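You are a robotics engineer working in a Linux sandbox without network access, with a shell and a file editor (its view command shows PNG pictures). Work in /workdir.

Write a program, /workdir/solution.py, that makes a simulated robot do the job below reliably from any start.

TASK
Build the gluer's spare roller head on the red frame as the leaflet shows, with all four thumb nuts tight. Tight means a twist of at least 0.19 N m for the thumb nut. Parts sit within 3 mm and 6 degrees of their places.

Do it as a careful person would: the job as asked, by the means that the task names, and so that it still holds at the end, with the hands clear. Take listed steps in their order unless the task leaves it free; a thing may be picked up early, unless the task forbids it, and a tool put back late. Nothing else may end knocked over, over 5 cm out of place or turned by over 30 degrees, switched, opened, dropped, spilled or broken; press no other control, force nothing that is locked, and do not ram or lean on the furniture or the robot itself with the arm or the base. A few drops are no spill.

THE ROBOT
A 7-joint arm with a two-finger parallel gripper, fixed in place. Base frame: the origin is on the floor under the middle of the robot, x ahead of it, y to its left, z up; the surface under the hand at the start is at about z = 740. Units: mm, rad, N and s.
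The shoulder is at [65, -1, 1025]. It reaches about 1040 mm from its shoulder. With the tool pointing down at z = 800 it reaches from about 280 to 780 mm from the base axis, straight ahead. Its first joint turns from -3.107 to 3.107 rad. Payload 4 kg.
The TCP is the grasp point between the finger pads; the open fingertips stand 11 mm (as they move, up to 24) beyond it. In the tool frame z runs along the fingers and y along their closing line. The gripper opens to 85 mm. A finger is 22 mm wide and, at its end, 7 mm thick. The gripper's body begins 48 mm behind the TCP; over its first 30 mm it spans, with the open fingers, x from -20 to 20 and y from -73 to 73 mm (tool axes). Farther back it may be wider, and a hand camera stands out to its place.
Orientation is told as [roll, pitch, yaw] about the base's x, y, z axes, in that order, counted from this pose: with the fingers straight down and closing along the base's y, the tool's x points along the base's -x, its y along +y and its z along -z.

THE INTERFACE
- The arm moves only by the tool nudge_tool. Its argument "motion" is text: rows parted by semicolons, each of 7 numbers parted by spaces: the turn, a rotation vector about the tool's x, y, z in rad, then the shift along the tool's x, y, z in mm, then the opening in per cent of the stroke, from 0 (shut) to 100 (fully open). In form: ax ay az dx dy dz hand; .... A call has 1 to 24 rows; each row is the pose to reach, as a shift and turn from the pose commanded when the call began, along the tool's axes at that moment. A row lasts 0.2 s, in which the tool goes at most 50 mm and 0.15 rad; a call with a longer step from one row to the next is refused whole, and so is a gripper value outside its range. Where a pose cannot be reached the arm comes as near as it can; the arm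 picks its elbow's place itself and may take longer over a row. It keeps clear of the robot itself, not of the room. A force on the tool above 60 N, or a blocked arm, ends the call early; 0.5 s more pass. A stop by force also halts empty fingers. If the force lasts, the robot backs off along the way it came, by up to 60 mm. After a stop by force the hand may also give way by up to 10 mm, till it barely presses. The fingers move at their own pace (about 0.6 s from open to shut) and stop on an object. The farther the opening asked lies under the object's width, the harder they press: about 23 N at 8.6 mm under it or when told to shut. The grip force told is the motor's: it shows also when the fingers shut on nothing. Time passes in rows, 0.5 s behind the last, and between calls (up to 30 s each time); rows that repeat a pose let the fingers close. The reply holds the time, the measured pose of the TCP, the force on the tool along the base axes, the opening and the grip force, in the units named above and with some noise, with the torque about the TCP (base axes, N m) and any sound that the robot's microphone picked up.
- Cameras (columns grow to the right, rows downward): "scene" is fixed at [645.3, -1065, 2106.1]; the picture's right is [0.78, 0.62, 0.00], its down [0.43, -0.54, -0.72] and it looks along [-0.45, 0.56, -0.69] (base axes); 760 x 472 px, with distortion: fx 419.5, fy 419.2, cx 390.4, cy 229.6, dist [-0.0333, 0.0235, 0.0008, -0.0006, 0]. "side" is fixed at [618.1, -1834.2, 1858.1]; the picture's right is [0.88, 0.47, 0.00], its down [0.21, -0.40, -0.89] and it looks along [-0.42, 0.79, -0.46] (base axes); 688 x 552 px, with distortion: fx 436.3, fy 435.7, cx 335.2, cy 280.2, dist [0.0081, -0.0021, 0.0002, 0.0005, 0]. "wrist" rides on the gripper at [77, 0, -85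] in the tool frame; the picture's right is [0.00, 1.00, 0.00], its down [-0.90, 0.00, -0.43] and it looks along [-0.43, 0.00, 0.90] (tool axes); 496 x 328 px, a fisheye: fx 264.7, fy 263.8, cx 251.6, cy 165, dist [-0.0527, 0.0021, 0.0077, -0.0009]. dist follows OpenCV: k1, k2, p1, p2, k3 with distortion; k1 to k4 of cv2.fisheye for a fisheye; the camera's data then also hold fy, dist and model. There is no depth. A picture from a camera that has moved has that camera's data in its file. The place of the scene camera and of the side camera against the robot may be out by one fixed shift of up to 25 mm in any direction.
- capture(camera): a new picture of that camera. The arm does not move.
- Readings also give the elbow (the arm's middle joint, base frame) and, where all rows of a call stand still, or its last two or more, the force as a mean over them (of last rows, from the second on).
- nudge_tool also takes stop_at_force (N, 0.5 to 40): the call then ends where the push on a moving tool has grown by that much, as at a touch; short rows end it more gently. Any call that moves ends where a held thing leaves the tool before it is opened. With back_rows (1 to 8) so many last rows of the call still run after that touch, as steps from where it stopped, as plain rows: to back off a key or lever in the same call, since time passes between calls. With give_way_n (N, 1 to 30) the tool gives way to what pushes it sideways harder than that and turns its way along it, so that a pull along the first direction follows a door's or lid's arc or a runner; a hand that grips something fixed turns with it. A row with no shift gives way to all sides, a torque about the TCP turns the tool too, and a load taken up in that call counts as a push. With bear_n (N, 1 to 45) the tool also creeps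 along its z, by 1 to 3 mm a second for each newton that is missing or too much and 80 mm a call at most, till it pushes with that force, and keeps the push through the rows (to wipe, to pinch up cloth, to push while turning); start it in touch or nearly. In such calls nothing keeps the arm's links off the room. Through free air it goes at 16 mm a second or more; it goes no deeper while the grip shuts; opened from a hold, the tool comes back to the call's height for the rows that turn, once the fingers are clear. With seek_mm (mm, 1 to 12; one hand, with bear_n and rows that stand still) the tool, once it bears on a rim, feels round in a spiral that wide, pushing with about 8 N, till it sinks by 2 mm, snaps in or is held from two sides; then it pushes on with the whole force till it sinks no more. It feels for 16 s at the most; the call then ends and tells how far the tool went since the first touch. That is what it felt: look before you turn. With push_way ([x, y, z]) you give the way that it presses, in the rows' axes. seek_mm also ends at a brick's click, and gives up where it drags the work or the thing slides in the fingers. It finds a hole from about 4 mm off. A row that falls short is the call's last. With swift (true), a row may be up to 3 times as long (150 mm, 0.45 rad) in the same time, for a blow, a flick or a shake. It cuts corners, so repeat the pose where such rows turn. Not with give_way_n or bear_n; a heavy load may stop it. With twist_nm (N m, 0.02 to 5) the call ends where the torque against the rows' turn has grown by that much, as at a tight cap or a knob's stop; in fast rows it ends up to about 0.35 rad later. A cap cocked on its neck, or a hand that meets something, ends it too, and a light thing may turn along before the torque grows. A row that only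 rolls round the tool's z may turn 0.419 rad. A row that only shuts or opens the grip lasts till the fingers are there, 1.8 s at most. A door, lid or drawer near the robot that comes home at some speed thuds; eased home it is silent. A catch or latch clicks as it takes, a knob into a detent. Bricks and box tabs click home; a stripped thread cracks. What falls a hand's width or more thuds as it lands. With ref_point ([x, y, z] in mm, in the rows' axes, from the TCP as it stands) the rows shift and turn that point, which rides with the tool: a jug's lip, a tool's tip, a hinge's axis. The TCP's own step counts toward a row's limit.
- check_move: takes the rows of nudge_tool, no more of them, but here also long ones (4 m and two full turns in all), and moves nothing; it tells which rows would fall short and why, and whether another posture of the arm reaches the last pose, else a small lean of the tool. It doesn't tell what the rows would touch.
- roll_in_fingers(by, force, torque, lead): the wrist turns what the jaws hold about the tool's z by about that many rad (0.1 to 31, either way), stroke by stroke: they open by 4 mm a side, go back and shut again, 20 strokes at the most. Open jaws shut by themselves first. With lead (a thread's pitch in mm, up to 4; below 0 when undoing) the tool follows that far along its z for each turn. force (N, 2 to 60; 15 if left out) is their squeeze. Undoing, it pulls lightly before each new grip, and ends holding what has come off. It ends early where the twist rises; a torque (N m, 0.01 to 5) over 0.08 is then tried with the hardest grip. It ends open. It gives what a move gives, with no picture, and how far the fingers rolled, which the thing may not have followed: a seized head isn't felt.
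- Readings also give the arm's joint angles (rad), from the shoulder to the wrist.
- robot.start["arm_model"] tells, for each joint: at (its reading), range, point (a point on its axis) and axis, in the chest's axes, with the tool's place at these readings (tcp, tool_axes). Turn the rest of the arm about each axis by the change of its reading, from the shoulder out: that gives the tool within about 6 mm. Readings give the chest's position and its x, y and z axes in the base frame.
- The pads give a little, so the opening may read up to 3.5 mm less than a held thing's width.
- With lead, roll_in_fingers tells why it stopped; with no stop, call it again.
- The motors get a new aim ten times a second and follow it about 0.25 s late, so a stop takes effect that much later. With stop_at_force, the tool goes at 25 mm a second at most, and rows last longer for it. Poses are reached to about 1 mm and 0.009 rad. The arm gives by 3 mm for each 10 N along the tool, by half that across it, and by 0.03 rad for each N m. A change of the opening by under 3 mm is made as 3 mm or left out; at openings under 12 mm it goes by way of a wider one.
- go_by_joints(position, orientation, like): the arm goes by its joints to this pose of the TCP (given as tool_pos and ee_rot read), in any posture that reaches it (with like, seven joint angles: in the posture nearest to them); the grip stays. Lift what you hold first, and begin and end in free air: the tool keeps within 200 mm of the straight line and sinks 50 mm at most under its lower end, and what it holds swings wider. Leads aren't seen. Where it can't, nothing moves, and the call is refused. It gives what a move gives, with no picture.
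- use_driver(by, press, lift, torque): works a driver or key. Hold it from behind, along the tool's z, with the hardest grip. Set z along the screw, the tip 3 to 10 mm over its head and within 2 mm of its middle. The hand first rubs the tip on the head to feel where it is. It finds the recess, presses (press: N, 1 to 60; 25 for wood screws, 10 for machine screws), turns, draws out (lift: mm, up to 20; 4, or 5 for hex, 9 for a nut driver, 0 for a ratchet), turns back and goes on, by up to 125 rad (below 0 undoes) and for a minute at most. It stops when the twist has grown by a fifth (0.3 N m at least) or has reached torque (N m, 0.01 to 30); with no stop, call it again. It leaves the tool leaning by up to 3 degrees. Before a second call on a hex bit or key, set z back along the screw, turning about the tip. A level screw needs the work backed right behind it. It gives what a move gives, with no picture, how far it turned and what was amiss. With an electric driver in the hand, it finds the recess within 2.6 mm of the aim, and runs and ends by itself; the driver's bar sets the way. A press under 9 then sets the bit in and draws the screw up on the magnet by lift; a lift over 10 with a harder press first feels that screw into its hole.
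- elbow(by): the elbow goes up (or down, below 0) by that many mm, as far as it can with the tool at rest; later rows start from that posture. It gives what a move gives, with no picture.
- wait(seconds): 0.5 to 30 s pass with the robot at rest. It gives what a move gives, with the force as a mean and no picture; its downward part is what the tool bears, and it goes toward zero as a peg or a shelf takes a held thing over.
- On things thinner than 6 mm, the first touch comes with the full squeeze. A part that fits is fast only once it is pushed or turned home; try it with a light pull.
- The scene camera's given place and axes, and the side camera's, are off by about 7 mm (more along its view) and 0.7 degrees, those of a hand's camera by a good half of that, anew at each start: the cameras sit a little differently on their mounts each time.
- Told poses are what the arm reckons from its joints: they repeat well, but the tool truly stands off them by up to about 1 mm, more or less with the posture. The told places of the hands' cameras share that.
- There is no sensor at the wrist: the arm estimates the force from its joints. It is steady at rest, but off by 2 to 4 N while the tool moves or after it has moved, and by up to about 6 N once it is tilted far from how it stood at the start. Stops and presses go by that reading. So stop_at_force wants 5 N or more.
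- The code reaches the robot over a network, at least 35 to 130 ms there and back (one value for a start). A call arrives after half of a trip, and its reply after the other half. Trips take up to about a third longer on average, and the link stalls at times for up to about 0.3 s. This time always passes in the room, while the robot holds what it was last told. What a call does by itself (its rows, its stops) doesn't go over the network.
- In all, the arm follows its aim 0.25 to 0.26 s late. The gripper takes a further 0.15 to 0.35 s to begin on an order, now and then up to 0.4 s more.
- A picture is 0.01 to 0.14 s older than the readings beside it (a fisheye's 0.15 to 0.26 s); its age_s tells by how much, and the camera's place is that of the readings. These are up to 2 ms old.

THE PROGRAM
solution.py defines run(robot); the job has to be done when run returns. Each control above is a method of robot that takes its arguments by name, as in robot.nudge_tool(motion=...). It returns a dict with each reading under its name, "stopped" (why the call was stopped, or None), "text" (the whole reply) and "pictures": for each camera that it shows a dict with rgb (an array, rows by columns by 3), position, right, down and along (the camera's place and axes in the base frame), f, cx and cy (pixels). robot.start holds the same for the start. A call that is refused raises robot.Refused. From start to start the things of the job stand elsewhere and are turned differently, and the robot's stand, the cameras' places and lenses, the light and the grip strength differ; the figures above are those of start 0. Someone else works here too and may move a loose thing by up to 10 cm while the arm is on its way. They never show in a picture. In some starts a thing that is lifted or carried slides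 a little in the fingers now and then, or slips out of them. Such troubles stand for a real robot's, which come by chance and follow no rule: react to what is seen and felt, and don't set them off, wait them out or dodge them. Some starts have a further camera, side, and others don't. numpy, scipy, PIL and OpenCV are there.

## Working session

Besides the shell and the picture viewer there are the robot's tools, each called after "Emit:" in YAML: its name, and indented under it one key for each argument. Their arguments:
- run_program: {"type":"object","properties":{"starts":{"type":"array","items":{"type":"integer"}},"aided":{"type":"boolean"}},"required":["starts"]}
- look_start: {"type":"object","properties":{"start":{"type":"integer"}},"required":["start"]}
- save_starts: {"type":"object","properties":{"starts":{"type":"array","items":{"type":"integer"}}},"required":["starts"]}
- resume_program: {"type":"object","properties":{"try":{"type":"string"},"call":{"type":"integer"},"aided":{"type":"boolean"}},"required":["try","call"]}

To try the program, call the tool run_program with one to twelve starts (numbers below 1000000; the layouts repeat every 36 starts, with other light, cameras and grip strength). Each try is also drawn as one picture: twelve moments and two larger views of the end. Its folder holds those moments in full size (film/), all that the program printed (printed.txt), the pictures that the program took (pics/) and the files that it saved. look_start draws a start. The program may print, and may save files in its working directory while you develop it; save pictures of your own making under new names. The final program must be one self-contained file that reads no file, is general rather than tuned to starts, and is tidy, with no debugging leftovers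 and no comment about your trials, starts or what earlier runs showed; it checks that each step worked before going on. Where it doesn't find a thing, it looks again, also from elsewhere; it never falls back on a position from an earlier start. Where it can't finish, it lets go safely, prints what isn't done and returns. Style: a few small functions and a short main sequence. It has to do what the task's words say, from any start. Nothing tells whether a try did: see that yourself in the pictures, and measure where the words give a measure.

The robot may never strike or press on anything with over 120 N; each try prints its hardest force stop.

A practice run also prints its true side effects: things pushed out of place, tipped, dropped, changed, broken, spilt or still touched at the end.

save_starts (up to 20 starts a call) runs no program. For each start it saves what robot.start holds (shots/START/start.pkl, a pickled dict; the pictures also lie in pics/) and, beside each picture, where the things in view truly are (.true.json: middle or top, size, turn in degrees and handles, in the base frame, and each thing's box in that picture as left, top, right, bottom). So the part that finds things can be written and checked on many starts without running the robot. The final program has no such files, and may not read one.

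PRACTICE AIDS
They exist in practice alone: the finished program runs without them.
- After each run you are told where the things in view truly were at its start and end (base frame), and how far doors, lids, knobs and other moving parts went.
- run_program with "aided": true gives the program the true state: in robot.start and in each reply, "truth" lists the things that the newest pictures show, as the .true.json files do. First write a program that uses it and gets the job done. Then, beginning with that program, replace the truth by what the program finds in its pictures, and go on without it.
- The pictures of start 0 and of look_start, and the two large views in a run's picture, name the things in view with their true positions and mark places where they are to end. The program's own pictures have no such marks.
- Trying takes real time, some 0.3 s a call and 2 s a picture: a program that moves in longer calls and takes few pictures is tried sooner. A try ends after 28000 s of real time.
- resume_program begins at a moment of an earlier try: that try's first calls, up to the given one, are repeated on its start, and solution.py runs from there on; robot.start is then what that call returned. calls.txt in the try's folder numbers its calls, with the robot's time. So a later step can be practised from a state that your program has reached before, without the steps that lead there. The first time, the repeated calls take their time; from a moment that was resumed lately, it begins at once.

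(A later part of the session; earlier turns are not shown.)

```bash
cd /workdir && cat src/4_arm.py
```

```text
# ---------------------------------------------------------------- the arm

UPPER_ARM, FOREARM, HAND = 420.8, 314.4, 309.5
LONGEST, SHORTEST = 729, 255  # from the shoulder to the wrist
DOWN = pose(turn=Y * np.pi)
OPEN = 85
SCATTER = np.diag([0.3] * 3 + [0.0025] * 3) ** 2  # of the poses at which the arm rests, about its aim


def posture(tools):
    """For tool poses, with the elbow up: the wrist's distance from the shoulder, its bend and its roll."""
    across, along = tools[..., :3, 1], tools[..., :3, 2]
    wrist = tools[..., :3, 3] - HAND * along - SHOULDER
    length, level = norm(wrist, axis=-1), norm(wrist[..., :2], axis=-1)
    corner = np.arccos(((length ** 2 + FOREARM ** 2 - UPPER_ARM ** 2) / (2 * length * FOREARM)).clip(-1, 1))
    pitch = (np.arctan2(wrist[..., 2], level) - corner)[..., None]
    outward = wrist * (1, 1, 0) / level[..., None]
    hinge = np.cross(np.cos(pitch) * outward + np.sin(pitch) * Z, along)
    bend = (hinge * np.cross(Z, outward)).sum(-1)
    return length, bend, np.arctan2((np.cross(hinge, across) * along).sum(-1), -(hinge * across).sum(-1))


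def strain(tools):
    """How awkward tool poses are for the arm: infinite where it cannot take them."""
    length, bend, roll = posture(tools)
    lean = np.arccos((-tools[..., 2, 2]).clip(-1, 1))
    possible = (length < LONGEST) & (length > SHORTEST) & (bend > 0.06) & (abs(roll) < 2.92) & (lean < 1.25)
    return np.where(possible, lean ** 2 + 0.03 * abs(roll) + (length - 705).clip(0) / 100 + (0.3 - bend).clip(0), np.inf)


def bearings(tool):
    """A tool pose as the wrist's azimuth and radius, the TCP's height, two leans and a twist."""
    wrist = tool[:3, 3] - HAND * tool[:3, 2] - SHOULDER
    azimuth = np.arctan2(wrist[1], wrist[0])
    tool = pose(turn=-Z * azimuth) @ tool
    axis = np.cross(-Z, tool[:3, 2])
    lean = axis / (norm(axis) + 1e-12) * angle(-Z, tool[:3, 2])
    level, roll = pose(turn=-lean) @ tool, posture(pose(turn=Z * azimuth) @ tool)[2]
    twist = roll + wrap(np.arctan2(level[1, 0], level[0, 0]) - roll)
    return np.array([azimuth, norm(wrist[:2]), tool[2, 3], *lean[:2], twist])


def orientation(azimuth, lean, twist):
    return pose(turn=Z * azimuth) @ pose(turn=(*lean, 0)) @ pose(turn=Z * (twist + np.pi)) @ DOWN


def tool_at(azimuth, radius, height, *turns):
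    """The tool pose for such bearings, drawn in as far as the arm's reach requires."""
    tool = orientation(azimuth, turns[:2], turns[2])
    rise = height - HAND * tool[2, 2] - SHOULDER[2]
    radius = min(radius, np.sqrt((LONGEST + 1) ** 2 - rise ** 2))
    return put_at(tool, SHOULDER + (radius * np.cos(azimuth), radius * np.sin(azimuth), rise) + HAND * tool[:3, 2])


def between(a, b, share):
    step = inv(a) @ b
    return a @ pose(step[:3, 3] * share, turn_of(step) * share)


def paced(way, speed):
    """Poses one row apart along way(0..1), starting and ending gently."""
    steps = [inv(way(t)) @ way(t + 0.1) for t in np.arange(10) / 10]
    rows = 10 * max(max(norm(step[:3, 3]) / speed, norm(turn_of(step)) / 0.13) for step in steps)
    ramp = np.minimum(np.arange(1, np.ceil(rows) + 4), 3)
    pace = np.minimum(ramp, ramp[::-1]) if rows > 1 else np.ones(1)
    return [way(t) for t in np.cumsum(pace) / pace.sum()]


class Arm:
    """The robot: `tool` is the measured pose, `aim` the commanded one, from which the rows of a move count."""

    def __init__(self, robot):
        self.robot, self.opening = robot, OPEN
        self.mount, self.gains = np.eye(4), None
        self.read(robot.start)

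    def read(self, reply):
        self.reply, self.width = reply, min(max(reply['gripper_width'], 0), OPEN)
        self.tool = pose(reply['tool_pos'], Rotation.from_euler('xyz', reply['ee_rot']).as_rotvec()) @ DOWN
        self.aim, self.doubt = self.tool, SCATTER
        return reply

    def reckon(self, aim, doubt, step):
        """Carries the aim through a move and refines it by the reading, as a Kalman filter does."""
        miss, back = inv(aim @ step) @ self.tool, inv(step)
        miss, carry = np.r_[miss[:3, 3], turn_of(miss)], np.kron(np.eye(2), back[:3, :3])
        carry[:3, 3:] = np.cross(back[:3, 3], back[:3, :3].T).T
        doubt = carry @ doubt @ carry.T + SCATTER / 100
        weight = inv(doubt + SCATTER)
        if DEBUG: DEBUG('reckon', miss, miss @ weight @ miss, norm((aim @ step - aim)[:2, 3]), np.diag(doubt) ** 0.5)
        if miss @ weight @ miss < 22:
            gain = doubt @ weight * (norm((aim @ step - aim)[:2, 3]) > 5)
            self.aim, self.doubt = aim @ step @ pose(*np.split(gain @ miss, 2)), doubt - gain @ doubt

    def call(self, control, **arguments):
        try:
            return self.read(getattr(self.robot, control)(**arguments))
        except self.robot.Refused as refusal:
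            raise Trouble(f'the robot refused a move ({refusal})') from None

    def follow(self, tools, **options):
        """Runs through the poses; tells whether it did so without being stopped."""
        for first in range(0, len(tools), 24):
            aim, doubt = self.aim, self.doubt
            steps = inv(aim) @ np.array(tools[first:first + 24])
            rows = (np.r_[turn_of(step), step[:3, 3], self.opening / OPEN * 100] for step in steps)
            motion = '; '.join(' '.join(f'{value:.4f}' for value in row) for row in rows)
            if self.call('nudge_tool', motion=motion, **options)['stopped']:
                return False
            self.reckon(aim, doubt, steps[-1])
        return True

    def glide(self, goal, speed=20, **options):
        """Goes straight to a pose, at `speed` mm a row."""
        start = self.aim
        return self.follow(paced(lambda share: between(start, goal, share), speed), **options)

    def feel(self, goal, speed, force=7):
        """Goes straight to a pose unless something stops it; tells how far it fell short."""
        left = norm((self.tool - goal)[:3, 3])
        while not self.glide(goal, speed, stop_at_force=force):
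            before, left = left, norm((self.tool - goal)[:3, 3])
            if left < 1.5 or left > before - 2:
                break
            self.glide(between(self.aim, goal, -3 / left))
        return norm((self.tool - goal)[:3, 3])

    def settle(self, goal):
        """Goes to a pose as exactly as it can. The arm leaves out tiny steps, so each try comes in from above."""
        self.glide(goal)
        for _ in range(4):
            if norm((self.tool - goal)[:2, 3]) > 0.35:
                self.follow([pose(Z * 3) @ goal, goal])
        if DEBUG: DEBUG('settled', (self.tool - goal)[:3, 3], np.degrees(turn_of(inv(goal) @ self.tool)), np.diag(self.doubt)[0] ** 0.5)

    def grip(self, opening):
        self.opening = min(opening, OPEN)
        self.follow([self.aim] * 4)

    def travel(self, goal, relief, opening=OPEN, load=None):
        """Goes up, across and down to a pose, clear of the relief; `load` is what it carries."""
        body = np.vstack([gripper(round(self.width)).skin[::5], gripper(round(opening)).skin[::5] if load is None else load])
        for _ in range(3 if load is None else 1):
            a, b = bearings(self.aim), bearings(goal)
            b[0] = a[0] + wrap(b[0] - a[0])
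            up, over = a.copy(), b.copy()
            for _ in range(2):
                level = max(step[2] + 20 - relief.gap(apply(tool_at(*step), body)) for step in np.linspace(up, over, 30))
                up[2], over[2] = max(up[2], level), max(over[2], level)
            rise, cross, sink = (paced(lambda share: tool_at(*(p + share * (q - p))), 40)
                                 for p, q in ((a, up), (up, over), (over, b)))
            if up[2] == a[2] or self.follow(rise):
                self.opening = opening if load is None else self.opening
                if self.follow(cross + sink) and norm((self.tool - goal)[:3, 3]) < 15:
                    return self.glide(goal)
            if DEBUG: DEBUG('travel', self.reply['text'])
        raise Trouble('the arm did not get where it should')

    def photograph(self):
        self.follow([self.aim])
        picture = self.robot.capture(camera='wrist')['pictures']['wrist']
        if self.gains is None:
            self.gains = white_balance(picture)
        return View(picture, self.width, self.gains, self.mount)


class Relief:
    """The height of the bench and the things on it, each grown sideways by a margin."""

    def __init__(self, bench, margin, but=None):
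        self.corner = bench.corner
        heights = cv2.resize(np.float32(bench.ground), (EXTENT, EXTENT), interpolation=cv2.INTER_NEAREST)
        for shape, T in bench.things(but):
            skin = apply(T, shape.skin)
            np.maximum.at(heights, self.cells(skin), np.float32(skin[:, 2]))
        if margin < 0:
            self.heights = cv2.erode(cv2.dilate(heights, disc(1)), disc(1 - margin))
        else:
            self.heights = cv2.dilate(heights, disc(margin) if margin < 6 else np.ones((2 * margin,) * 2, np.uint8))

    def cells(self, points):
        return tuple((points[:, 1::-1] - self.corner[::-1]).astype(int).clip(0, EXTENT - 1).T)

    def gap(self, points):
        """How far the points stay above it."""
        return (points[:, 2] - self.heights[self.cells(points)]).min()
```

```bash
cd /workdir && cat src/2_vision.py src/3_bench.py
```

```text
# ---------------------------------------------------------------- pictures

CAMERA = pose((77, 0, -85), (0, -0.446, 0)) @ pose(turn=Z * np.pi / 2)
FREE = np.array([30, 30, 30, 1, 1, 1])  # how loosely a fit is tied to the pose it starts from
LEVEL = np.array([30, 30, 30, 1e-4, 1e-4, 1])
STANDING = np.array([30, 30, 0.15, 1e-4, 1e-4, 1])


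def to_hsv(rgb):
    hsv = cv2.cvtColor(rgb.astype(np.float32) / 255, cv2.COLOR_RGB2HSV)
    hsv[..., 0] = (hsv[..., 0] + 60) % 360 - 60
    return hsv


def within(hsv, ranges):
    return ((hsv >= ranges[::2]) & (hsv <= ranges[1::2])).all(-1)


def white_balance(picture):
    """The gains that give the boards their usual colour."""
    wood = picture['rgb'][within(to_hsv(picture['rgb']), (27, 42, 0.3, 0.6, 0.42, 1))]
    return np.array([190, 150, 100]) / np.median(wood, 0) if len(wood) > 2000 else np.ones(3)


def balanced_hsv(image, gains):
    """Hue, saturation and brightness, with a clipped red restored and glare set apart."""
    rgb = image * gains
    rgb[..., 0] = np.maximum(rgb[..., 0], (image[..., 0] > 248) * 1.27 * rgb[..., 1])
    hsv = to_hsv(rgb)
    hsv[image[..., 1] > 243] = (60, 0, 5)
    return hsv


def edge_maps(image):
    """How much of an edge lies at or next to each pixel, for eight directions."""
    image = cv2.GaussianBlur(image, (0, 0), 0.7)
    du, dv = (cv2.Sobel(image, cv2.CV_32F, *order) / 8 for order in ((1, 0), (0, 1)))
    uu, uv, vv = (du * du).sum(2), (du * dv).sum(2), (dv * dv).sum(2)
    maps = (((uu - vv) * np.cos(a) + 2 * uv * np.sin(a)) / (uu + vv + 50) for a in around(8))
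    return np.uint8([255 * cv2.GaussianBlur(m.clip(0).astype(np.float32) ** 2, (0, 0), 1) for m in maps])


class View:
    """A picture of the hand camera, whose error of mounting is `mount`."""

    def __init__(self, picture, width, gains, mount):
        self.lens, self.fingers = picture, fingers(round(width))
        told = pose(picture['position'])
        told[:3, :3] = Rotation.from_matrix(np.array([picture[k] for k in ('right', 'down', 'along')]).T).as_matrix()
        self.tool = told @ inv(CAMERA)
        self.remount(mount)
        self.image = cv2.GaussianBlur(picture['rgb'].astype(np.float32), (0, 0), 0.5)
        hsv = balanced_hsv(cv2.GaussianBlur(self.image, (0, 0), 0.6), gains)
        self.colours = np.uint16(sum(within(hsv, ranges) << bit for bit, ranges in enumerate(COLOURS.values())))
        self.edges = edge_maps(self.image)
        rows, columns = self.image.shape[:2]
        self.field = cv2.circle(np.zeros((rows, columns), np.uint8), (columns // 2, rows // 2), 262, 1, -1)
        self.field[:4] = self.field[-4:] = self.field[:, :4] = self.field[:, -4:] = 0

    def remount(self, mount):
        self.camera = self.tool @ CAMERA @ mount
        self.eye = self.camera[:3, 3]

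    def mask(self, colours):
        return np.float32(self.colours & sum(1 << list(COLOURS).index(colour) for colour in colours) > 0)

    def project(self, points):
        local, lens = (points - self.eye) @ self.camera[:3, :3], self.lens
        off = np.hypot(local[..., 0], local[..., 1]) + 1e-9
        theta = np.minimum(np.arctan2(off, local[..., 2]), 1.4)
        (k1, k2, k3, k4), t = lens['dist'][:4], theta * theta
        scale = theta * (1 + t * (k1 + t * (k2 + t * (k3 + t * k4)))) / off
        return local[..., :2] * scale[..., None] * (lens['f'], lens['fy']) + (lens['cx'], lens['cy'])

    def in_the_way(self, place, radius, others=()):
        """Those of the fingers and the other things that may hide something near a place."""
        sight, found = place - self.eye, []
        for shape, T in [(self.fingers, self.tool), *others]:
            offset = apply(T, shape.middle) - self.eye
            along = np.clip(offset @ sight / (sight @ sight), 0, 1)
            if norm(offset - along * sight) < norm(shape.size) / 2 + along * radius:
                found.append((shape, inv(T)))
        return found

    def sees(self, points, others=()):
        seen = lookup(self.field, self.project(points)) > 0
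        if seen.any():
            for shape, back in self.in_the_way(points.mean(0), norm(np.ptp(points, axis=0)), others):
                seen[seen] = ~shape.hides(apply(back, self.eye), apply(back, points[seen]), 0)
        return seen

    def outline(self, shape, T, most=3000):
        """The edge points that face the camera: place, pixel, normal, pixels per mm of shift, length in pixels."""
        points, tangents, step = shape.outline((self.eye - T[:3, 3]) @ T[:3, :3], most)
        points = apply(T, points)
        uv = self.project(points[:, None] + 0.1 * np.eye(4, 3))
        slope = (uv[:, :3] - uv[:, 3:]) * 10
        along = np.einsum('ni,nij->nj', tangents @ T[:3, :3].T, slope)
        length = np.hypot(*along.T) + 1e-9
        return points, uv[:, 3], along[:, ::-1] * [-1, 1] / length[:, None], slope, length * step

    def visible(self, shape, T, others):
        outline = self.outline(shape, T)
        seen = self.sees(outline[0], others)
        return [column[seen] for column in outline]

    def nearest_edges(self, uv, normal, reach):
        """How far along each normal the nearest edge lies, and how clear it is (0 to 1)."""
        steps = np.arange(-round(2 * reach) - 2, round(2 * reach) + 3) / 2
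        line = uv[:, None] + steps[:, None] * normal[:, None]
        left, middle, right = (sample(self.image, line + k * (normal[:, None, ::-1] * [1, -1])) for k in (-1, 0, 1))
        profile = (left + middle + right) / 3
        rise = norm(profile[:, 2:] - profile[:, :-2], axis=2)
        a, b, c, steps = rise[:, :-2], rise[:, 1:-1], rise[:, 2:], steps[2:-2]
        peaks = ((b >= a) & (b > c)) * b / (b + 12) * np.exp(-1.4 * (steps / reach) ** 2)
        rows, best = np.arange(len(uv)), peaks.argmax(1)
        a, b, c = a[rows, best], b[rows, best], c[rows, best]
        offset = steps[best] + 0.25 * ((a - c) / np.minimum(a - 2 * b + c, -1e-6)).clip(-1, 1)
        slant = norm(left - right, axis=2)[rows, best + 2] / 2
        contrast = (profile[rows, best + 2].max(1) / 12).clip(4, 12)
        return offset, (peaks[rows, best] > 0) * ((b - 2 - 1.5 * slant) / contrast).clip(0, 1)

    def covered(self, things):
        """The pixels that things (shape, pose) take up."""
        mask = np.zeros(self.image.shape[:2], np.uint8)
        for shape, T in things:
            for piece in shape.pieces:
                corners = (self.project(apply(T, piece)) * 8).astype(np.int32)
                cv2.fillConvexPoly(mask, cv2.convexHull(corners), 1, shift=3)
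        return mask

    def clear_of(self, things):
        """The pixels that show neither the fingers nor the things."""
        return np.float32(self.field > cv2.dilate(self.covered([(self.fingers, self.tool), *things]), disc(2)))


def disc(radius):
    return cv2.getStructuringElement(cv2.MORPH_ELLIPSE, (2 * radius + 1,) * 2)


def lookup(image, uv):
    u, v = (uv + 0.5).astype(int).T
    return image[v.clip(0, image.shape[0] - 1), u.clip(0, image.shape[1] - 1)]


def sample(image, uv):
    uv = uv.astype(np.float32)
    return cv2.remap(image, uv[..., 0], uv[..., 1], cv2.INTER_LINEAR, borderMode=cv2.BORDER_REPLICATE)


def edge_terms(view, shape, T, others, reach):
    """Edge points, their pixels per mm across the edge, their misses in pixels and their weights."""
    points, uv, normal, slope, length = view.visible(shape, T, others)
    if not len(points):
        return points, points, length, length
    miss, clear = view.nearest_edges(uv, normal, reach)
    return points, np.einsum('nij,nj->ni', slope, normal), miss, clear * np.minimum(length / 2, 1)


def solve(rows, miss, weight, reach, offset, spread):
    """The robust least-squares step, for unknowns that stand `offset` from where they are expected."""
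    step, tie = np.zeros(len(spread)), 1 / np.asarray(spread, float) ** 2
    for _ in range(5):
        w = weight / (1 + ((miss - rows @ step) / (0.3 * reach)) ** 2) ** 1.5
        step = np.linalg.solve(rows.T @ (rows * w[:, None]) + np.diag(tie), rows.T @ (w * miss) - tie * offset)
    return step


def motion_rows(points, across, T):
    return np.c_[across, np.cross(points - T[:3, 3], across)].reshape(-1, 2, 3) @ T[:3, :3]


def fit(shape, T, views, spread=FREE, others=(), reaches=(4, 3, 2.5, 2, 1.5, 1.5), axes=np.eye(4), prior=None):
    """Moves a shape until its edges lie on those in the views; `spread` counts along `axes`."""
    start = put_at(axes, apply(T if prior is None else prior, shape.middle))
    held = inv(start) @ (T if prior is None else prior)
    anchor = T @ inv(held)
    for reach in reaches:
        terms = [edge_terms(view, shape, anchor @ held, others, reach) for view in views]
        points, across, miss, weight = (np.concatenate(part) for part in zip(*terms))
        moved = inv(start) @ anchor
        step = solve(motion_rows(points, across, anchor).reshape(-1, 6), miss, weight, reach,
                     np.r_[moved[:3, 3], turn_of(moved)], spread)
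        anchor = anchor @ pose(step[:3], step[3:])
    return anchor @ held


def calibrate(frame, views):
    """Fits the frame's pose and the camera's error of mounting together."""
    mount = np.eye(4)
    for reach in (10, 8, 6, 5, 4, 3, 2.5, 2, 1.5, 1.5):
        rows, misses, weights = [], [], []
        for view in views:
            view.remount(mount)
            points, across, miss, weight = edge_terms(view, FRAME.shape, frame, (), reach)
            rows.append(np.c_[motion_rows(points, across, frame), -motion_rows(points, across, view.camera)])
            misses.append(miss)
            weights.append(weight)
        rows = np.vstack(rows)
        step = solve(np.c_[rows[:, :, :3].reshape(-1, 6), rows[:, :, 3:].reshape(-1, 6)], np.concatenate(misses),
                     np.concatenate(weights), reach, 0, [9, 9, 1e-3, 1e-5, 1e-5, 0.1, 5, 5, 5, 0.02, 0.02, 0.02])
        frame, mount = frame @ pose(step[:3], step[3:6]), mount @ pose(step[6:9], step[9:])
    for view in views:
        view.remount(mount)
    return frame, mount


@dataclass(eq=False)
class Sighting:
    """A pose for a part, and how well the pictures bear it out."""
    pose: np.ndarray
    edges: float    # the share of its visible edges that were found
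    fill: float     # the share of its area that has its colour
    length: float   # the visible edges, in pixels
    spill: float    # the area around it that has its colour, as a share of its own
    bare: float     # the share of its area that looks like the bench

    @property
    def worth(self):
        """For choosing between poses of one part."""
        return self.length * (self.edges - 0.25 - 0.5 * self.spill - 0.5 * self.bare)

    @property
    def merit(self):
        """For telling whether the part is there at all."""
        return (self.edges + 0.3 * min(self.fill, 0.5) - 0.5 * self.spill - 0.05) * self.length / (self.length + 30)


def judge(kind, T, views, others=()):
    found, length, area, filled, spilt, bare = 0, 1e-9, 1e-9, 0, 0, 0
    for view in views:
        _, uv, normal, _, lengths = view.visible(kind.shape, T, others)
        if len(uv):
            miss, clear = view.nearest_edges(uv, normal, 1.5)
            found, length = found + lengths @ (clear * np.exp(-(miss / 0.9) ** 2)), length + lengths.sum()
            body, clear, colour = view.covered([(kind.shape, T)]), view.clear_of(others), view.mask(kind.colours)
            area, filled = area + (body * clear).sum(), filled + (body * clear * colour).sum()
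            spilt += ((cv2.dilate(body, disc(5)) - body) * clear * colour).sum()
            bare += (body * clear * (1 - colour) * view.mask(('mat', 'wood'))).sum()
    return Sighting(T, found / length, filled / area, length, spilt / area, bare / area)


def best_of(kind, poses, views, others=()):
    return max((judge(kind, T, views, others) for T in poses), key=lambda sighting: sighting.worth)


def level_if_likely(kind, sighting, views, others):
    """Most things lie level, so a level pose wins unless it fits clearly worse."""
    level = judge(kind, fit(kind.shape, levelled(sighting.pose, kind.shape.middle), views, LEVEL, others), views, others)
    return level if level.edges > sighting.edges - 0.06 else sighting


def search(kind, views, poses, shifts, others=(), keep=6):
    """The most promising of the poses, each moved by the best of the shifts."""
    shape, moves = kind.shape, np.float32(np.c_[shifts, np.ones(len(shifts))])
    inner = shape.skin[np.arange(60) * 7919 % len(shape.skin)] * 0.85 + shape.middle * 0.15
    scores, counts = np.zeros((len(poses), len(shifts))), np.full(len(poses), 30.0)
    for view in views:
        clear, centre = view.clear_of(()), apply(poses[0], shape.middle)
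        clear *= 1 - view.covered([(s, T) for s, T in others if norm(apply(T, s.middle) - view.eye) < norm(centre - view.eye)])
        maps = np.concatenate([view.edges, 128 * view.mask(kind.colours)[None]]) * (clear / 255)
        for i, T in enumerate(poses):
            _, uv, normal, slope, _ = view.outline(shape, T, 200)
            fill = view.project(apply(T, inner[:len(uv) // 2]))
            layers = np.r_[np.round(np.arctan2(normal[:, 1], normal[:, 0]) * 8 / np.pi) % 8, np.full(len(fill), 8)]
            terms = np.float32(np.concatenate([np.r_[slope, slope[:len(fill)]], np.r_[uv, fill][:, None] + 0.5], 1))
            u, v = (np.int32(moves @ terms[..., k].T) for k in (0, 1))
            scores[i] += maps.take(u + v * clear.shape[1] + np.int32(layers * clear.size), mode='clip').sum(1)
            counts[i] += 0.3 * len(uv) + 0.7 * lookup(clear, uv).sum()
    order = np.argsort(-scores.max(1) / counts)[:keep]
    return [pose(shifts[scores[i].argmax()]) @ poses[i] for i in order]


@lru_cache
def ways_to_lie(kind, tipped):
    """Poses on the plane z = 0, about the z axis: upright and a little tilted, or tipped over."""
    shape, ways = kind.shape, {}
    tilts = (0.3, np.pi / 2, np.pi) if tipped else (0, 0.14)
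    if not kind.large:
        tilts = (0.85, np.pi / 2, 2.3, 2.8, np.pi) if tipped else (0, 0.35)
    spread, lopsided = np.cov(shape.edges.T), shape.edges.mean(0) + shape.skin.mean(0) - 2 * shape.middle
    for tilt, side, yaw in product(tilts, around(4), around(60 if kind.large else 20)):
        T = pose(turn=Z * yaw) @ pose(turn=Y * tilt) @ pose(turn=Z * side) @ pose(-shape.middle)
        look = np.r_[(T[:3, :3] @ spread @ T[:3, :3].T).ravel(), T[:3, :3] @ lopsided * 10]
        ways.setdefault(tuple(np.round(look + 0.123)), pose(-Z * apply(T, shape.edges)[:, 2].min()) @ T)
    return list(ways.values())


def candidates(kind, place, views, others, tipped, keep=6):
    """Fitted poses for a part of this kind that lies about this place."""
    span = np.arange(-6, 7) * 3 if kind.large else np.arange(-4, 5) * 2.5
    aloft = place[2] - kind.shape.size[2] / 2 > BOARD + 10
    poses = [pose((*place[:2], place[2] - apply(T, kind.shape.middle)[2] - 5 if aloft else TABLE)) @ T
             for T in ways_to_lie(kind, tipped)]
    shifts = lattice(span, span, (0, 9, 18) if kind.large else (0, 4.5, 9))
    return [fit(kind.shape, T, views, others=others) for T in search(kind, views, poses, shifts, others, keep)]


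def neighbours(kind, T, views, others):
    """Fitted poses that are easily taken for this one."""
    middle = pose(kind.shape.middle)
    moves = [pose(axis * by) for axis, by in product((X, Y, Z), (-10, -5, 5, 10))]
    moves += [middle @ pose(turn=axis * by) @ inv(middle) for axis, by in product((X, Y, Z), (-1.57, -0.4, 0.4, 1.57, 3.14))]
    return [fit(kind.shape, T @ move, views, others=others, reaches=(6, 4, 3, 2.5, 2, 1.5, 1.5)) for move in moves]


# ---------------------------------------------------------------- the bench

CELL, EXTENT = 3, 1440  # the grid of the overhead maps
REST = 32               # how high the rests on the boards can hold a thing


@dataclass(eq=False)
class Part:
    kind: Kind
    pose: np.ndarray
    seat: tuple = None  # set once it is built in

    @property
    def middle(self):
        return apply(self.pose, self.kind.shape.middle)


def standing(T):
    """The nearest pose that stands on the bench."""
    return pose((*T[:2, 3], TABLE), Z * turn_of(T)[2])


def blobs(mask, least):
    """The outlines of the patches in a map that are larger than `least` square mm."""
    outlines = cv2.findContours(mask.astype(np.uint8), cv2.RETR_EXTERNAL, cv2.CHAIN_APPROX_SIMPLE)[0]
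    return [outline for outline in outlines if cv2.contourArea(outline) * CELL ** 2 > least]


def opened(mask, radius):
    return cv2.morphologyEx(mask.astype(np.uint8), cv2.MORPH_OPEN, disc(round(radius / CELL)))


def filled(like, outlines):
    mask = np.zeros(like.shape, np.uint8)
    for outline in outlines:
        cv2.fillConvexPoly(mask, np.int32(np.round(outline)), 1)
    return mask


class Bench:
    """What is known of the bench: the frame, the parts and the height of what they lie on."""

    def __init__(self, centre):
        self.corner = np.round(centre[:2]) - EXTENT // 2
        steps = np.arange(EXTENT // CELL) * CELL + CELL // 2
        self.cells = np.dstack([*np.meshgrid(self.corner[0] + steps, self.corner[1] + steps), np.zeros((len(steps),) * 2)])
        self.frame, self.parts = None, []
        self.mistaken, self.failed = [], []  # parts that proved not to be there, tool poses that gave no grip
        self.area = np.ones(self.cells.shape[:2], np.uint8)  # where parts can lie
        self.ground = self.area * TABLE
        self.bare, self.boards = self.area < 0, []

    def things(self, but=None, near=None):
        """Shapes and poses of the frame and the parts (near a place)."""
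        return [(FRAME.shape, self.frame)] * (self.frame is not None) + [
            (part.kind.shape, part.pose) for part in self.parts
            if part is not but and (near is None or norm(part.middle - near) < 60 + part.kind.shape.size.max() / 2)]

    def loose(self):
        return [(part.kind.shape, part.pose) for part in self.parts if part.seat is None]

    def shift_frame(self, frame):
        """Takes a new pose for the frame, and with it for the parts that are built in."""
        for part in self.parts:
            if part.seat is not None:
                part.pose = frame @ inv(self.frame) @ part.pose
        self.frame = frame

    def follow_frame(self, views):
        """Finds the frame anew, if need be some way from its last pose; tells whether the views show it."""
        last, others, span = standing(self.frame), self.things()[1:], np.arange(-12, 13) * 2
        best = best_of(FRAME, [fit(FRAME.shape, last, views, STANDING, others)], views, others)
        for far in (0, 100):
            if best.edges < 0.45:
                places, turns = lattice(*[np.arange(-far, far + 1, 50)] * 2, (0,)), np.arange(-10, 11) * 0.03
                poses = [pose(place) @ last @ pose(turn=Z * turn) for place, turn in product(places, turns)]
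                fits = [fit(FRAME.shape, T, views, STANDING, others, (8, 6, 4, 3, 2, 1.5, 1.5))
                        for T in search(FRAME, views, poses, lattice(span, span, (0,)), others)]
                best = best_of(FRAME, [best.pose, *fits], views, others)
        if DEBUG: DEBUG('frame', self, best, views)
        if best.edges > 0.35:
            self.shift_frame(best.pose)
        return best.edges > 0.35

    def overhead(self, views, colours, height, things):
        """For each cell at this height, the share of the views that show these colours there."""
        hits, seen = 0, 0.02
        for view in views:
            uv = view.project(self.cells + Z * height)
            weight = sample(view.clear_of(things), uv) * (200 / norm(self.cells + Z * height - view.eye, axis=2)) ** 2
            behind = view.eye + (self.cells + Z * height - view.eye) * (view.eye[2] - TABLE) / (view.eye[2] - height)
            weight *= sample(self.area, (behind[..., :2] - self.corner) / CELL)
            hits, seen = hits + weight * sample(view.mask(colours), uv), seen + weight
        return np.float32(hits / seen)

    def chart(self, views):
        """Maps the mat, the boards and tall things like the leaflet."""
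        self.area[:] = 1
        mat = self.overhead(views, ('mat',), TABLE, self.things())
        wood = self.overhead(views, ('wood',), BOARD, self.things())
        top = filled(mat, [cv2.convexHull(np.vstack(blobs(opened(mat > 0.5, 6), 5000)))])
        outlines = [cv2.boxPoints(cv2.minAreaRect(b)) for b in blobs(opened(wood > 0.5, 9) * top, 30000)]
        boards = filled(mat, outlines)
        self.boards = [np.c_[(outline + 0.5) * CELL + self.corner, np.full(4, BOARD)] for outline in outlines]
        strange = (cv2.blur(mat + wood, (5, 5)) < 0.3) * top * (1 - boards) * (1 - self.footprint(self.things(), 30))
        tall = filled(mat, [cv2.convexHull(b) for b in blobs(opened(strange, 45), 0)])
        tall |= cv2.dilate(tall, disc(24 // CELL)) * strange
        self.area = cv2.erode(top * (1 - tall), disc(2)) * (norm(self.cells[..., :2] - SHOULDER[:2], axis=2) < 990)
        self.ground = np.where(boards, BOARD, TABLE) + np.minimum(270, 2.5 * CELL * cv2.distanceTransform(tall, cv2.DIST_L2, 3))
        self.bare = np.where(boards, wood, mat) * self.area > 0.6

    def footprint(self, things, margin):
        outlines = [cv2.convexHull(np.float32((apply(T, shape.edges)[:, :2] - self.corner) / CELL)) for shape, T in things]
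        return cv2.dilate(filled(self.area, outlines), disc(margin // CELL))

    def hints(self, kind, views, levels):
        """The places on these levels with the most of a kind's colour that nothing known explains."""
        size, frame = np.sort(kind.shape.size), self.footprint(self.things()[:1], 15)
        alike = [(part.kind.shape, part.pose) for part in self.parts if {*part.kind.colours} & {*kind.colours}]
        blur, shares = 0.28 * np.sqrt(size[1] * size[2]) / CELL, []
        for level in levels:
            share = self.overhead(views, kind.colours, level + 0.6 * kind.shape.size[2], alike if len(levels) > 1 else self.things())
            share = cv2.GaussianBlur(share, (0, 0), blur) - cv2.GaussianBlur(share, (0, 0), 2 * blur)
            shares.append(share * (self.area if level < BOARD + REST else frame))
        shares = np.array(shares)
        peaks = np.argwhere((shares == maximum_filter(shares, (5, 7, 7))) & (shares > 0.04))
        peaks = peaks[np.argsort(-shares[tuple(peaks.T)])[:self.missing(kind) + 5 + len(levels) // 2]]
        return [self.cells[row, column] + Z * (levels[level] + kind.shape.size[2] / 2) for level, row, column in peaks]

    def missing(self, kind):
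        return len(kind.seats) - sum(part.kind is kind for part in self.parts)

    def nearest(self, views, place):
        """The four nearest views in which the frame and the fingers leave a place in sight."""
        views = [view for view in views if view.sees(place[None], self.things()[:1])[0]]
        return sorted(views, key=lambda view: norm(view.eye - place))[:4]

    def forget(self, views):
        """Drops the loose parts whose places the views show to be empty."""
        for part in [part for part in self.parts if part.seat is None]:
            near, others = self.nearest(views, part.middle), self.things(part, part.middle)
            if len(near) > 1:
                seen = judge(part.kind, fit(part.kind.shape, part.pose, near, others=others), near, others)
                if seen.length > 100 and seen.edges < 0.25:
                    self.parts.remove(part)

    def discover(self, views, levels=(BOARD,)):
        """Adds the missing parts that the views show: first the plain cases, then tipped and doubtful ones."""
        kinds = sorted(LEAFLET, key=lambda kind: -kind.shape.size.max())
        for tipped, kind in product((False, True), kinds):
            sightings = []
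            for place in self.hints(kind, views, levels) if views and self.missing(kind) else ():
                near, others = self.nearest(views, place), self.things(near=place)
                if len(near) > 1:
                    sightings += [self.likeliest(kind, candidates(kind, place, near, others, way), near, others)
                                  for way in {False, tipped}]
            sightings.sort(key=lambda sighting: -sighting.merit)
            if DEBUG: DEBUG('discover', kind, tipped, sightings)
            for sighting in sightings:
                part = Part(kind, sighting.pose)
                doubt = sum(old.kind is kind and norm(old.middle - part.middle) < 15 for old in self.mistaken)
                if self.missing(kind) and sighting.merit > (0.38 if tipped else 0.55) + 0.1 * doubt and self.has_room_for(part):
                    self.parts.append(part)

    def likeliest(self, kind, poses, views, others):
        """The pose that the views bear out best, unless it lies sunk into the bench or floats over it."""
        floor = cv2.erode(np.float32(self.ground).clip(0, BOARD), disc(3))

        def worth(sighting):
            edges = apply(sighting.pose, kind.shape.edges)
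            sunk = (lookup(floor, (edges[:, :2] - self.corner) / CELL) - edges[:, 2]).max()
            afloat = 0 if (abs(apply(inv(self.frame), edges.mean(0))[:2]) < (125, 90)).all() else -sunk - REST
            doubt = np.clip(max(sunk - 2, afloat), 0, 10) + (sighting.pose[2, 2] < -0.5)
            return sighting.worth - 0.025 * doubt * sighting.length
        return max((judge(kind, T, views, others) for T in poses), key=worth)

    def pinpoint(self, part, views):
        """Finds a part's pose anew from near views, and tells its merit."""
        kind, others = part.kind, self.things(part, part.middle)
        for _ in range(3):
            before = part.pose
            poses = [fit(kind.shape, before, views, others=others), *neighbours(kind, before, views, others)]
            poses += [T for way in (False, True) for T in candidates(kind, part.middle, views, others, way, 10)]
            best = self.likeliest(kind, poses, views, others)
            part.pose = best.pose
            if best.edges < judge(kind, poses[0], views, others).edges + 0.02:
                break
        part.pose = level_if_likely(kind, best, views, others).pose
        return best.merit

    def has_room_for(self, part):
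        skin = apply(part.pose, part.kind.shape.skin[::11])
        return all(shape.contains(apply(inv(T), skin), 1).mean() < 0.12 for shape, T in self.things(part, part.middle))
DEBUG = None
```

```bash
cd /workdir && cat src/5_look.py src/6_plan.py
```

```text
# ---------------------------------------------------------------- looking

VARIETY = np.random.default_rng(0)  # so that a second look is not the same as the first


def vantages(bench, target, distance, slant, count, others, taken):
    """Tool poses from which the camera sees a point past the others, from different sides, about `slant` off the vertical."""
    relief, azimuth = Relief(bench, 15), np.arctan2(*(target - SHOULDER)[1::-1])
    sides = around(8) + VARIETY.uniform(-0.4, 0.4)
    leans = [(0, 0)] + [(r * np.cos(a), r * np.sin(a)) for r in (0.22, 0.45, 0.7, 0.95) for a in sides]
    sight = apply(CAMERA, (0, -0.1, 1)) - CAMERA[:3, 3]
    options = list(product(leans, np.linspace(-2.6, 2.6, 9), (1, 1.25, 1.6)))
    tools = np.array([pose(target) @ orientation(azimuth, lean, twist) @ pose(-CAMERA[:3, 3] - sight * distance * more)
                      for lean, twist, more in options])
    lines = tools[:, :3, :3] @ sight / norm(sight)
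    costs = 0.4 * strain(tools) + abs(np.arccos(-lines[:, 2]) - slant) + [more for _, _, more in options]
    costs[posture(tools)[0] > LONGEST - 8] = np.inf
    chosen, used = [], [(target - view.eye) / norm(target - view.eye) for view in taken]
    while len(chosen) < count:
        apart = np.arccos((lines @ np.reshape(used, (-1, 3)).T).clip(-1, 1)).min(1, initial=0.75)
        best = np.argmin(costs - 1.6 * apart)
        if costs[best] == np.inf:
            break
        costs[best], eye = np.inf, apply(tools[best], CAMERA[:3, 3])
        spot = target + lattice((-8, 8), (-8, 8), (4,))
        if (relief.gap(apply(tools[best], gripper(OPEN).skin)) > 12
                and not any(shape.hides(apply(inv(T), eye), apply(inv(T), spot)).sum() > 1 for shape, T in others)):
            chosen.append(tools[best])
            used.append(lines[best])
    return chosen


def look_at(arm, bench, target, distance, slant, count, part=None, taken=()):
    """Views of a place; if it is that of a part, from where nothing hides it."""
    tools = vantages(bench, target, distance, slant, count, bench.things(part, target), taken) if part else []
    tools += vantages(bench, target, distance, slant, count - len(tools), (), taken) if len(tools) < 2 else []
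    if not tools and count > 1:
        raise Trouble('there is no place to look from')
    views, relief = [], Relief(bench, 25)
    while tools:
        nearest = np.argmin([abs(bearings(tool)[5] - bearings(arm.tool)[5]) for tool in tools])
        arm.travel(tools.pop(nearest), relief)
        views.append(arm.photograph())
    return views


def overview(arm, azimuth):
    """A picture from high over the bench."""
    bench = Bench(arm.tool[:3, 3])
    bench.ground += 230
    arm.travel(tool_at(azimuth, 330, 1075, 0, -0.45, 0), Relief(bench, 1))
    return arm.photograph()


def spot_frame(bench, views):
    """The frame's pose where the views show the most red, or None."""
    red = cv2.GaussianBlur(bench.overhead(views, FRAME.colours, TABLE + 15, ()), (0, 0), 45 / CELL)
    if red.max() < 0.5:
        return None
    place = bench.cells.reshape(-1, 3)[red.argmax()] + Z * TABLE
    span = np.arange(-14, 15) * 3
    poses = search(FRAME, views, [pose(place, Z * yaw) for yaw in around(72)], lattice(span, span, (0,)), keep=4)
    best = best_of(FRAME, [fit(FRAME.shape, T, views, LEVEL, reaches=(6, 5, 4, 3)) for T in poses], views)
    return standing(best.pose) if best.fill > 0.7 else None


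def tour(arm, bench, spread=0.7):
    """Views of the boards, aimed this share of the way from their middles to their corners."""
    boards = sorted(bench.boards, key=lambda corners: norm(corners.mean(0) - arm.tool[:3, 3]))
    targets = [spread * corner + (1 - spread) * corners.mean(0) for corners in boards for corner in corners]
    return [view for target in targets for view in look_at(arm, bench, target, 290, 0.1, 1)]


def look_at_frame(arm, bench):
    return look_at(arm, bench, bench.frame[:3, 3] + Z * 60, 260, 0.3, 4)


def survey(arm):
    """Finds the frame, calibrates the camera on it, charts the bench and finds the parts."""
    views, start = [], bearings(arm.tool)[0]
    for azimuth in sorted(np.arange(-5, 6) * 0.4, key=lambda a: abs(a - 0.5 * start)):
        views = [overview(arm, azimuth), *views[:2]]
        frame = spot_frame(Bench(views[0].eye), views) if len(views) > 1 else None
        if frame is not None:
            break
    else:
        raise Trouble('the red frame is not to be seen')
    bench = Bench(frame[:3, 3])
    bench.frame = frame
    azimuth = np.arctan2(*(frame[:3, 3] - SHOULDER)[1::-1])
    views += [overview(arm, azimuth + side) for side in (0.6, -0.6)]
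    bench.chart(views)
    close = look_at_frame(arm, bench)
    bench.frame, arm.mount = calibrate(frame, views + close)
    bench.frame = best_of(FRAME, [bench.frame, bench.frame @ pose(turn=Z * np.pi)], close).pose
    views += close + tour(arm, bench)
    bench.frame, arm.mount = calibrate(bench.frame, views)
    bench.chart(views)
    bench.discover(views)
    return bench


def look_again(arm, bench, kind, place):
    """Brings the list of loose parts up to date: about a place, and farther afield while one of this kind is missing."""
    def complete(views, levels):
        bench.forget(views)
        bench.discover(views, levels)
        if DEBUG: DEBUG('again', bench, views)
        return not bench.missing(kind)
    low, high = np.arange(BOARD, 790, 7), np.arange(BOARD, 900, 7)
    views = look_at(arm, bench, np.r_[place[:2], BOARD], 280, 0.35, 3)
    if not complete(views, low):
        close = look_at_frame(arm, bench) + look_at(arm, bench, bench.frame[:3, 3] + Z * 70, 260, 0.8, 5)
        bench.follow_frame(close)
        if not complete(close, high):
            views += close + tour(arm, bench)
            if not complete(views, low):
                complete(views + tour(arm, bench, 1.2), low)


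# ---------------------------------------------------------------- choosing grasps

APPROACH = 25  # the last stretch to a grasp runs along the fingers


@dataclass(eq=False)
class Grasp:
    tool: np.ndarray  # in the part's axes
    pinch: Pinch
    cost: float


@dataclass(eq=False)
class Hold:
    """The gripper on a part, somewhere on the bench."""
    grasp: Grasp
    pose: np.ndarray
    opening: float  # with which the fingers come and go
    cost: float

    @property
    def tool(self):
        return self.pose @ self.grasp.tool


@lru_cache
def grasps(kind):
    found, skin = [], kind.shape.skin[::1 + len(kind.shape.skin) // 2000]
    swings = np.radians(np.arange(-50, 51, 10)) if kind.large else wrap(around(24))
    for pinch in kind.pinches:
        square = pose(pinch.middle, Z * np.pi / 2 * (1 - pinch.axis)) @ DOWN
        for flip, swing, depth, shift in product((0, np.pi), swings if pinch.sense > 0 else (0,), pinch.depths, (0, 5, -5)):
            tool = square @ pose(turn=Z * flip) @ pose(turn=Y * swing) @ pose((shift, 0, depth - fingertip(pinch.width)))
            if not gripper(round(pinch.width + 3 * pinch.sense)).contains(apply(inv(tool), skin), 0.5).any():
                cost = pinch.cost + 0.15 * pinch.depths.index(depth) + 0.06 * abs(shift) + 0.3 * abs(np.sin(2 * swing))
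                found.append(Grasp(tool, pinch, cost))
    return found


@lru_cache
def aliases(kind):
    """The turns that leave a part looking the same."""
    middle, axes = pose(kind.shape.middle), np.eye(3)
    spins = [axes[0] * 0] if kind.round_about is None else around(24)[:, None] * axes[kind.round_about]
    halves = [axes[0] * 0] + [np.pi * axes[axis] for axis in kind.same_turned]
    return [middle @ pose(turn=spin) @ pose(turn=half) @ inv(middle) for spin, half in product(spins, halves)]


@lru_cache
def sweep(width, opening):
    """Points of the gripper as it comes in open and then shuts."""
    shut, wide = (np.vstack([skin[skin[:, 2] > -20], skin[::7]])
                  for skin in (gripper(round(w)).skin for w in (width, opening)))
    return np.vstack([shut, wide, wide[::3] - Z * APPROACH / 2, wide[::3] - Z * APPROACH])


class Stance:
    """A part at one place, and how the gripper can get at it there; `poses` are its variants with their costs."""

    def __init__(self, kind, poses, reliefs, plays=(14, 7), ceiling=TABLE + 60):
        self.grasps, self.reliefs, self.plays, self.holds = grasps(kind), reliefs, plays, {}
        self.poses = np.array([T @ alias for (T, _), alias in product(poses, aliases(kind))])
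        self.tools = self.poses @ np.array([grasp.tool for grasp in self.grasps])[:, None]
        self.costs = strain(self.tools) + np.repeat([cost for _, cost in poses], len(aliases(kind)))
        lifted = np.array([pose(Z * (ceiling - apply(T, kind.shape.edges)[:, 2].min())) for T in self.poses]) @ self.tools
        self.costs[np.isinf(strain(lifted) + strain(self.tools @ pose(-Z * APPROACH)))] = np.inf

    def hold(self, index):
        """The easiest hold with one of the grasps."""
        if index not in self.holds:
            grasp, costs = self.grasps[index], self.costs[index]
            best = Hold(grasp, None, OPEN, np.inf)
            for option, play in product(np.argsort(costs), self.plays):
                if costs[option] >= best.cost:
                    break
                opening = min(grasp.pinch.width + play, OPEN) if grasp.pinch.sense > 0 else grasp.pinch.width - 14
                tool = self.tools[index, option]
                points = sweep(grasp.pinch.width, opening)
                if all(self.reliefs[0].gap(apply(tool, some)) > 1 for some in (points[::97], points)):
                    tight = sum(np.clip(3 - relief.gap(apply(tool, points)), 0, 4) for relief in self.reliefs[1:])
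                    cost = costs[option] + 0.2 * self.plays.index(play) + 0.06 * tight
                    best = min(best, Hold(grasp, self.poses[option], opening, cost), key=lambda hold: hold.cost)
            self.holds[index] = best
        return self.holds[index]


def transfer(start, end, limit=np.inf):
    """The cost and the two holds of the easiest way to carry a part from one stance to another."""
    bounds = start.costs.min(1) + end.costs.min(1) + [grasp.cost for grasp in start.grasps]
    best = (limit, None, None)
    for index in np.argsort(bounds):
        if bounds[index] >= best[0]:
            break
        if end.hold(index).cost < best[0]:
            cost = start.grasps[index].cost + start.hold(index).cost + end.hold(index).cost
            best = min(best, (cost, start.hold(index), end.hold(index)), key=lambda way: way[0])
    return best


def seated(kind, frame, seat, reliefs):
    """The stance at a seat, or as little above it as lets the gripper in."""
    rises = [THREAD] if kind is NUT else np.arange(0, kind.slide + 1, 2)
    stance = Stance(kind, [(frame @ pose(seat + Z * rise), 0.1 * rise) for rise in rises], reliefs, (8, 3.5), TABLE + STUD_TOP + 8)
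    if kind is NUT:
        stance.costs[stance.tools[..., 2, 2] > -0.999] = np.inf
    return stance


def lying(part, reliefs, failed):
    """The stance where a part lies. The light comb may be pinched askew: it swings true as the fingers shut."""
    kind, flange = part.kind, pose(part.kind.pinches[0].middle)

    def askew(axis, degrees):
        return [(part.pose @ flange @ pose(turn=axis * turn) @ inv(flange), 5 * abs(turn)) for turn in np.radians(degrees)]
    stance = Stance(kind, askew(X, range(-20, 21, 5) if kind is COMB else [0]), reliefs)
    if kind is COMB and not transfer(stance, stance)[1]:
        stance = Stance(kind, askew(Z, range(-70, 71, 5)), reliefs, (70,))
        stance.costs[[grasp.pinch is not kind.pinches[0] for grasp in stance.grasps]] = np.inf
    for tool in failed:
        apart = norm((stance.tools - tool)[..., :3, 3], axis=-1) / 6 + norm(np.cross(stance.tools[..., :3, 1], tool[:3, 1]), axis=-1) * 2
        stance.costs += np.exp(-apart)
    return stance


def resting(bench, part, tilt, away=0):
    """Poses for putting a part down on level, bare places, upright or on its side, at least `away` from where it is."""
    shape, room, poses = part.kind.shape, 0, []
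    for level in (TABLE, BOARD):
        free = cv2.medianBlur(np.uint8(bench.bare), 5) * (bench.ground == level) * (1 - bench.footprint(bench.things(part), 6))
        room += CELL * cv2.distanceTransform(free, cv2.DIST_L2, 5)
    distance = norm(bench.cells - part.middle * (1, 1, 0), axis=2)
    effort = abs(norm(bench.cells[..., :2] - SHOULDER[:2], axis=2) - 540) / 8 + distance / 40
    for yaw in around(1 if part.kind.round_about == 2 and not tilt else 24 if part.kind.large else 12):
        T = pose(turn=Z * yaw) @ pose(turn=Y * tilt) @ pose(-shape.middle)
        edges = apply(T, shape.edges)
        clear = cv2.erode(room, filled(np.zeros((73, 73)), [cv2.convexHull(np.float32(edges[:, :2] / CELL + 36))]))
        score = np.where((clear > 6) & (distance >= away), clear.clip(0, 45) - effort, -np.inf)
        for _ in range(3):
            cell = np.unravel_index(score.argmax(), score.shape)
            if score[cell] > -np.inf:
                poses.append((pose(bench.cells[cell] + Z * (bench.ground[cell] - edges[:, 2].min())) @ T, (45 - score[cell]) / 100))
                score[norm(bench.cells - bench.cells[cell], axis=2) < 80] = -np.inf
    return poses


def plan(bench, part, seat=None):
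    """Two holds for carrying a part, and whether that takes it to its seat or only to a handier pose."""
    kind, reliefs = part.kind, [Relief(bench, margin, part) for margin in (0, 2, 4)]
    start = lying(part, reliefs, bench.failed)
    end = seat and seated(kind, bench.frame, seat, reliefs)
    cost, *holds = transfer(start, end) if seat else (np.inf, None, None)
    best = (cost - 2, *holds, True)
    away = 0 if seat else 150
    upright = resting(bench, part, 0, away) if best[0] > 0 else []
    for T, cost in upright:
        stop = Stance(kind, [(T, cost)], reliefs)
        best = detour(best, start, stop, transfer(stop, end or stop)[0])
    if best[1] is None and upright and not kind.large:
        righted = Stance(kind, upright, reliefs)
        for T, cost in resting(bench, part, np.pi / 2, away):
            stop = Stance(kind, [(T, cost)], reliefs)
            best = detour(best, start, stop, transfer(stop, righted)[0])
    return best[1] and best[1:]


def detour(best, start, stop, onward):
    """The better of a plan and the way by a stop, from which it costs so much onward."""
    if onward < best[0]:
        cost, *holds = transfer(start, stop, best[0] - onward)
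        if holds[0]:
            return (cost + onward, *holds, False)
    return best
```

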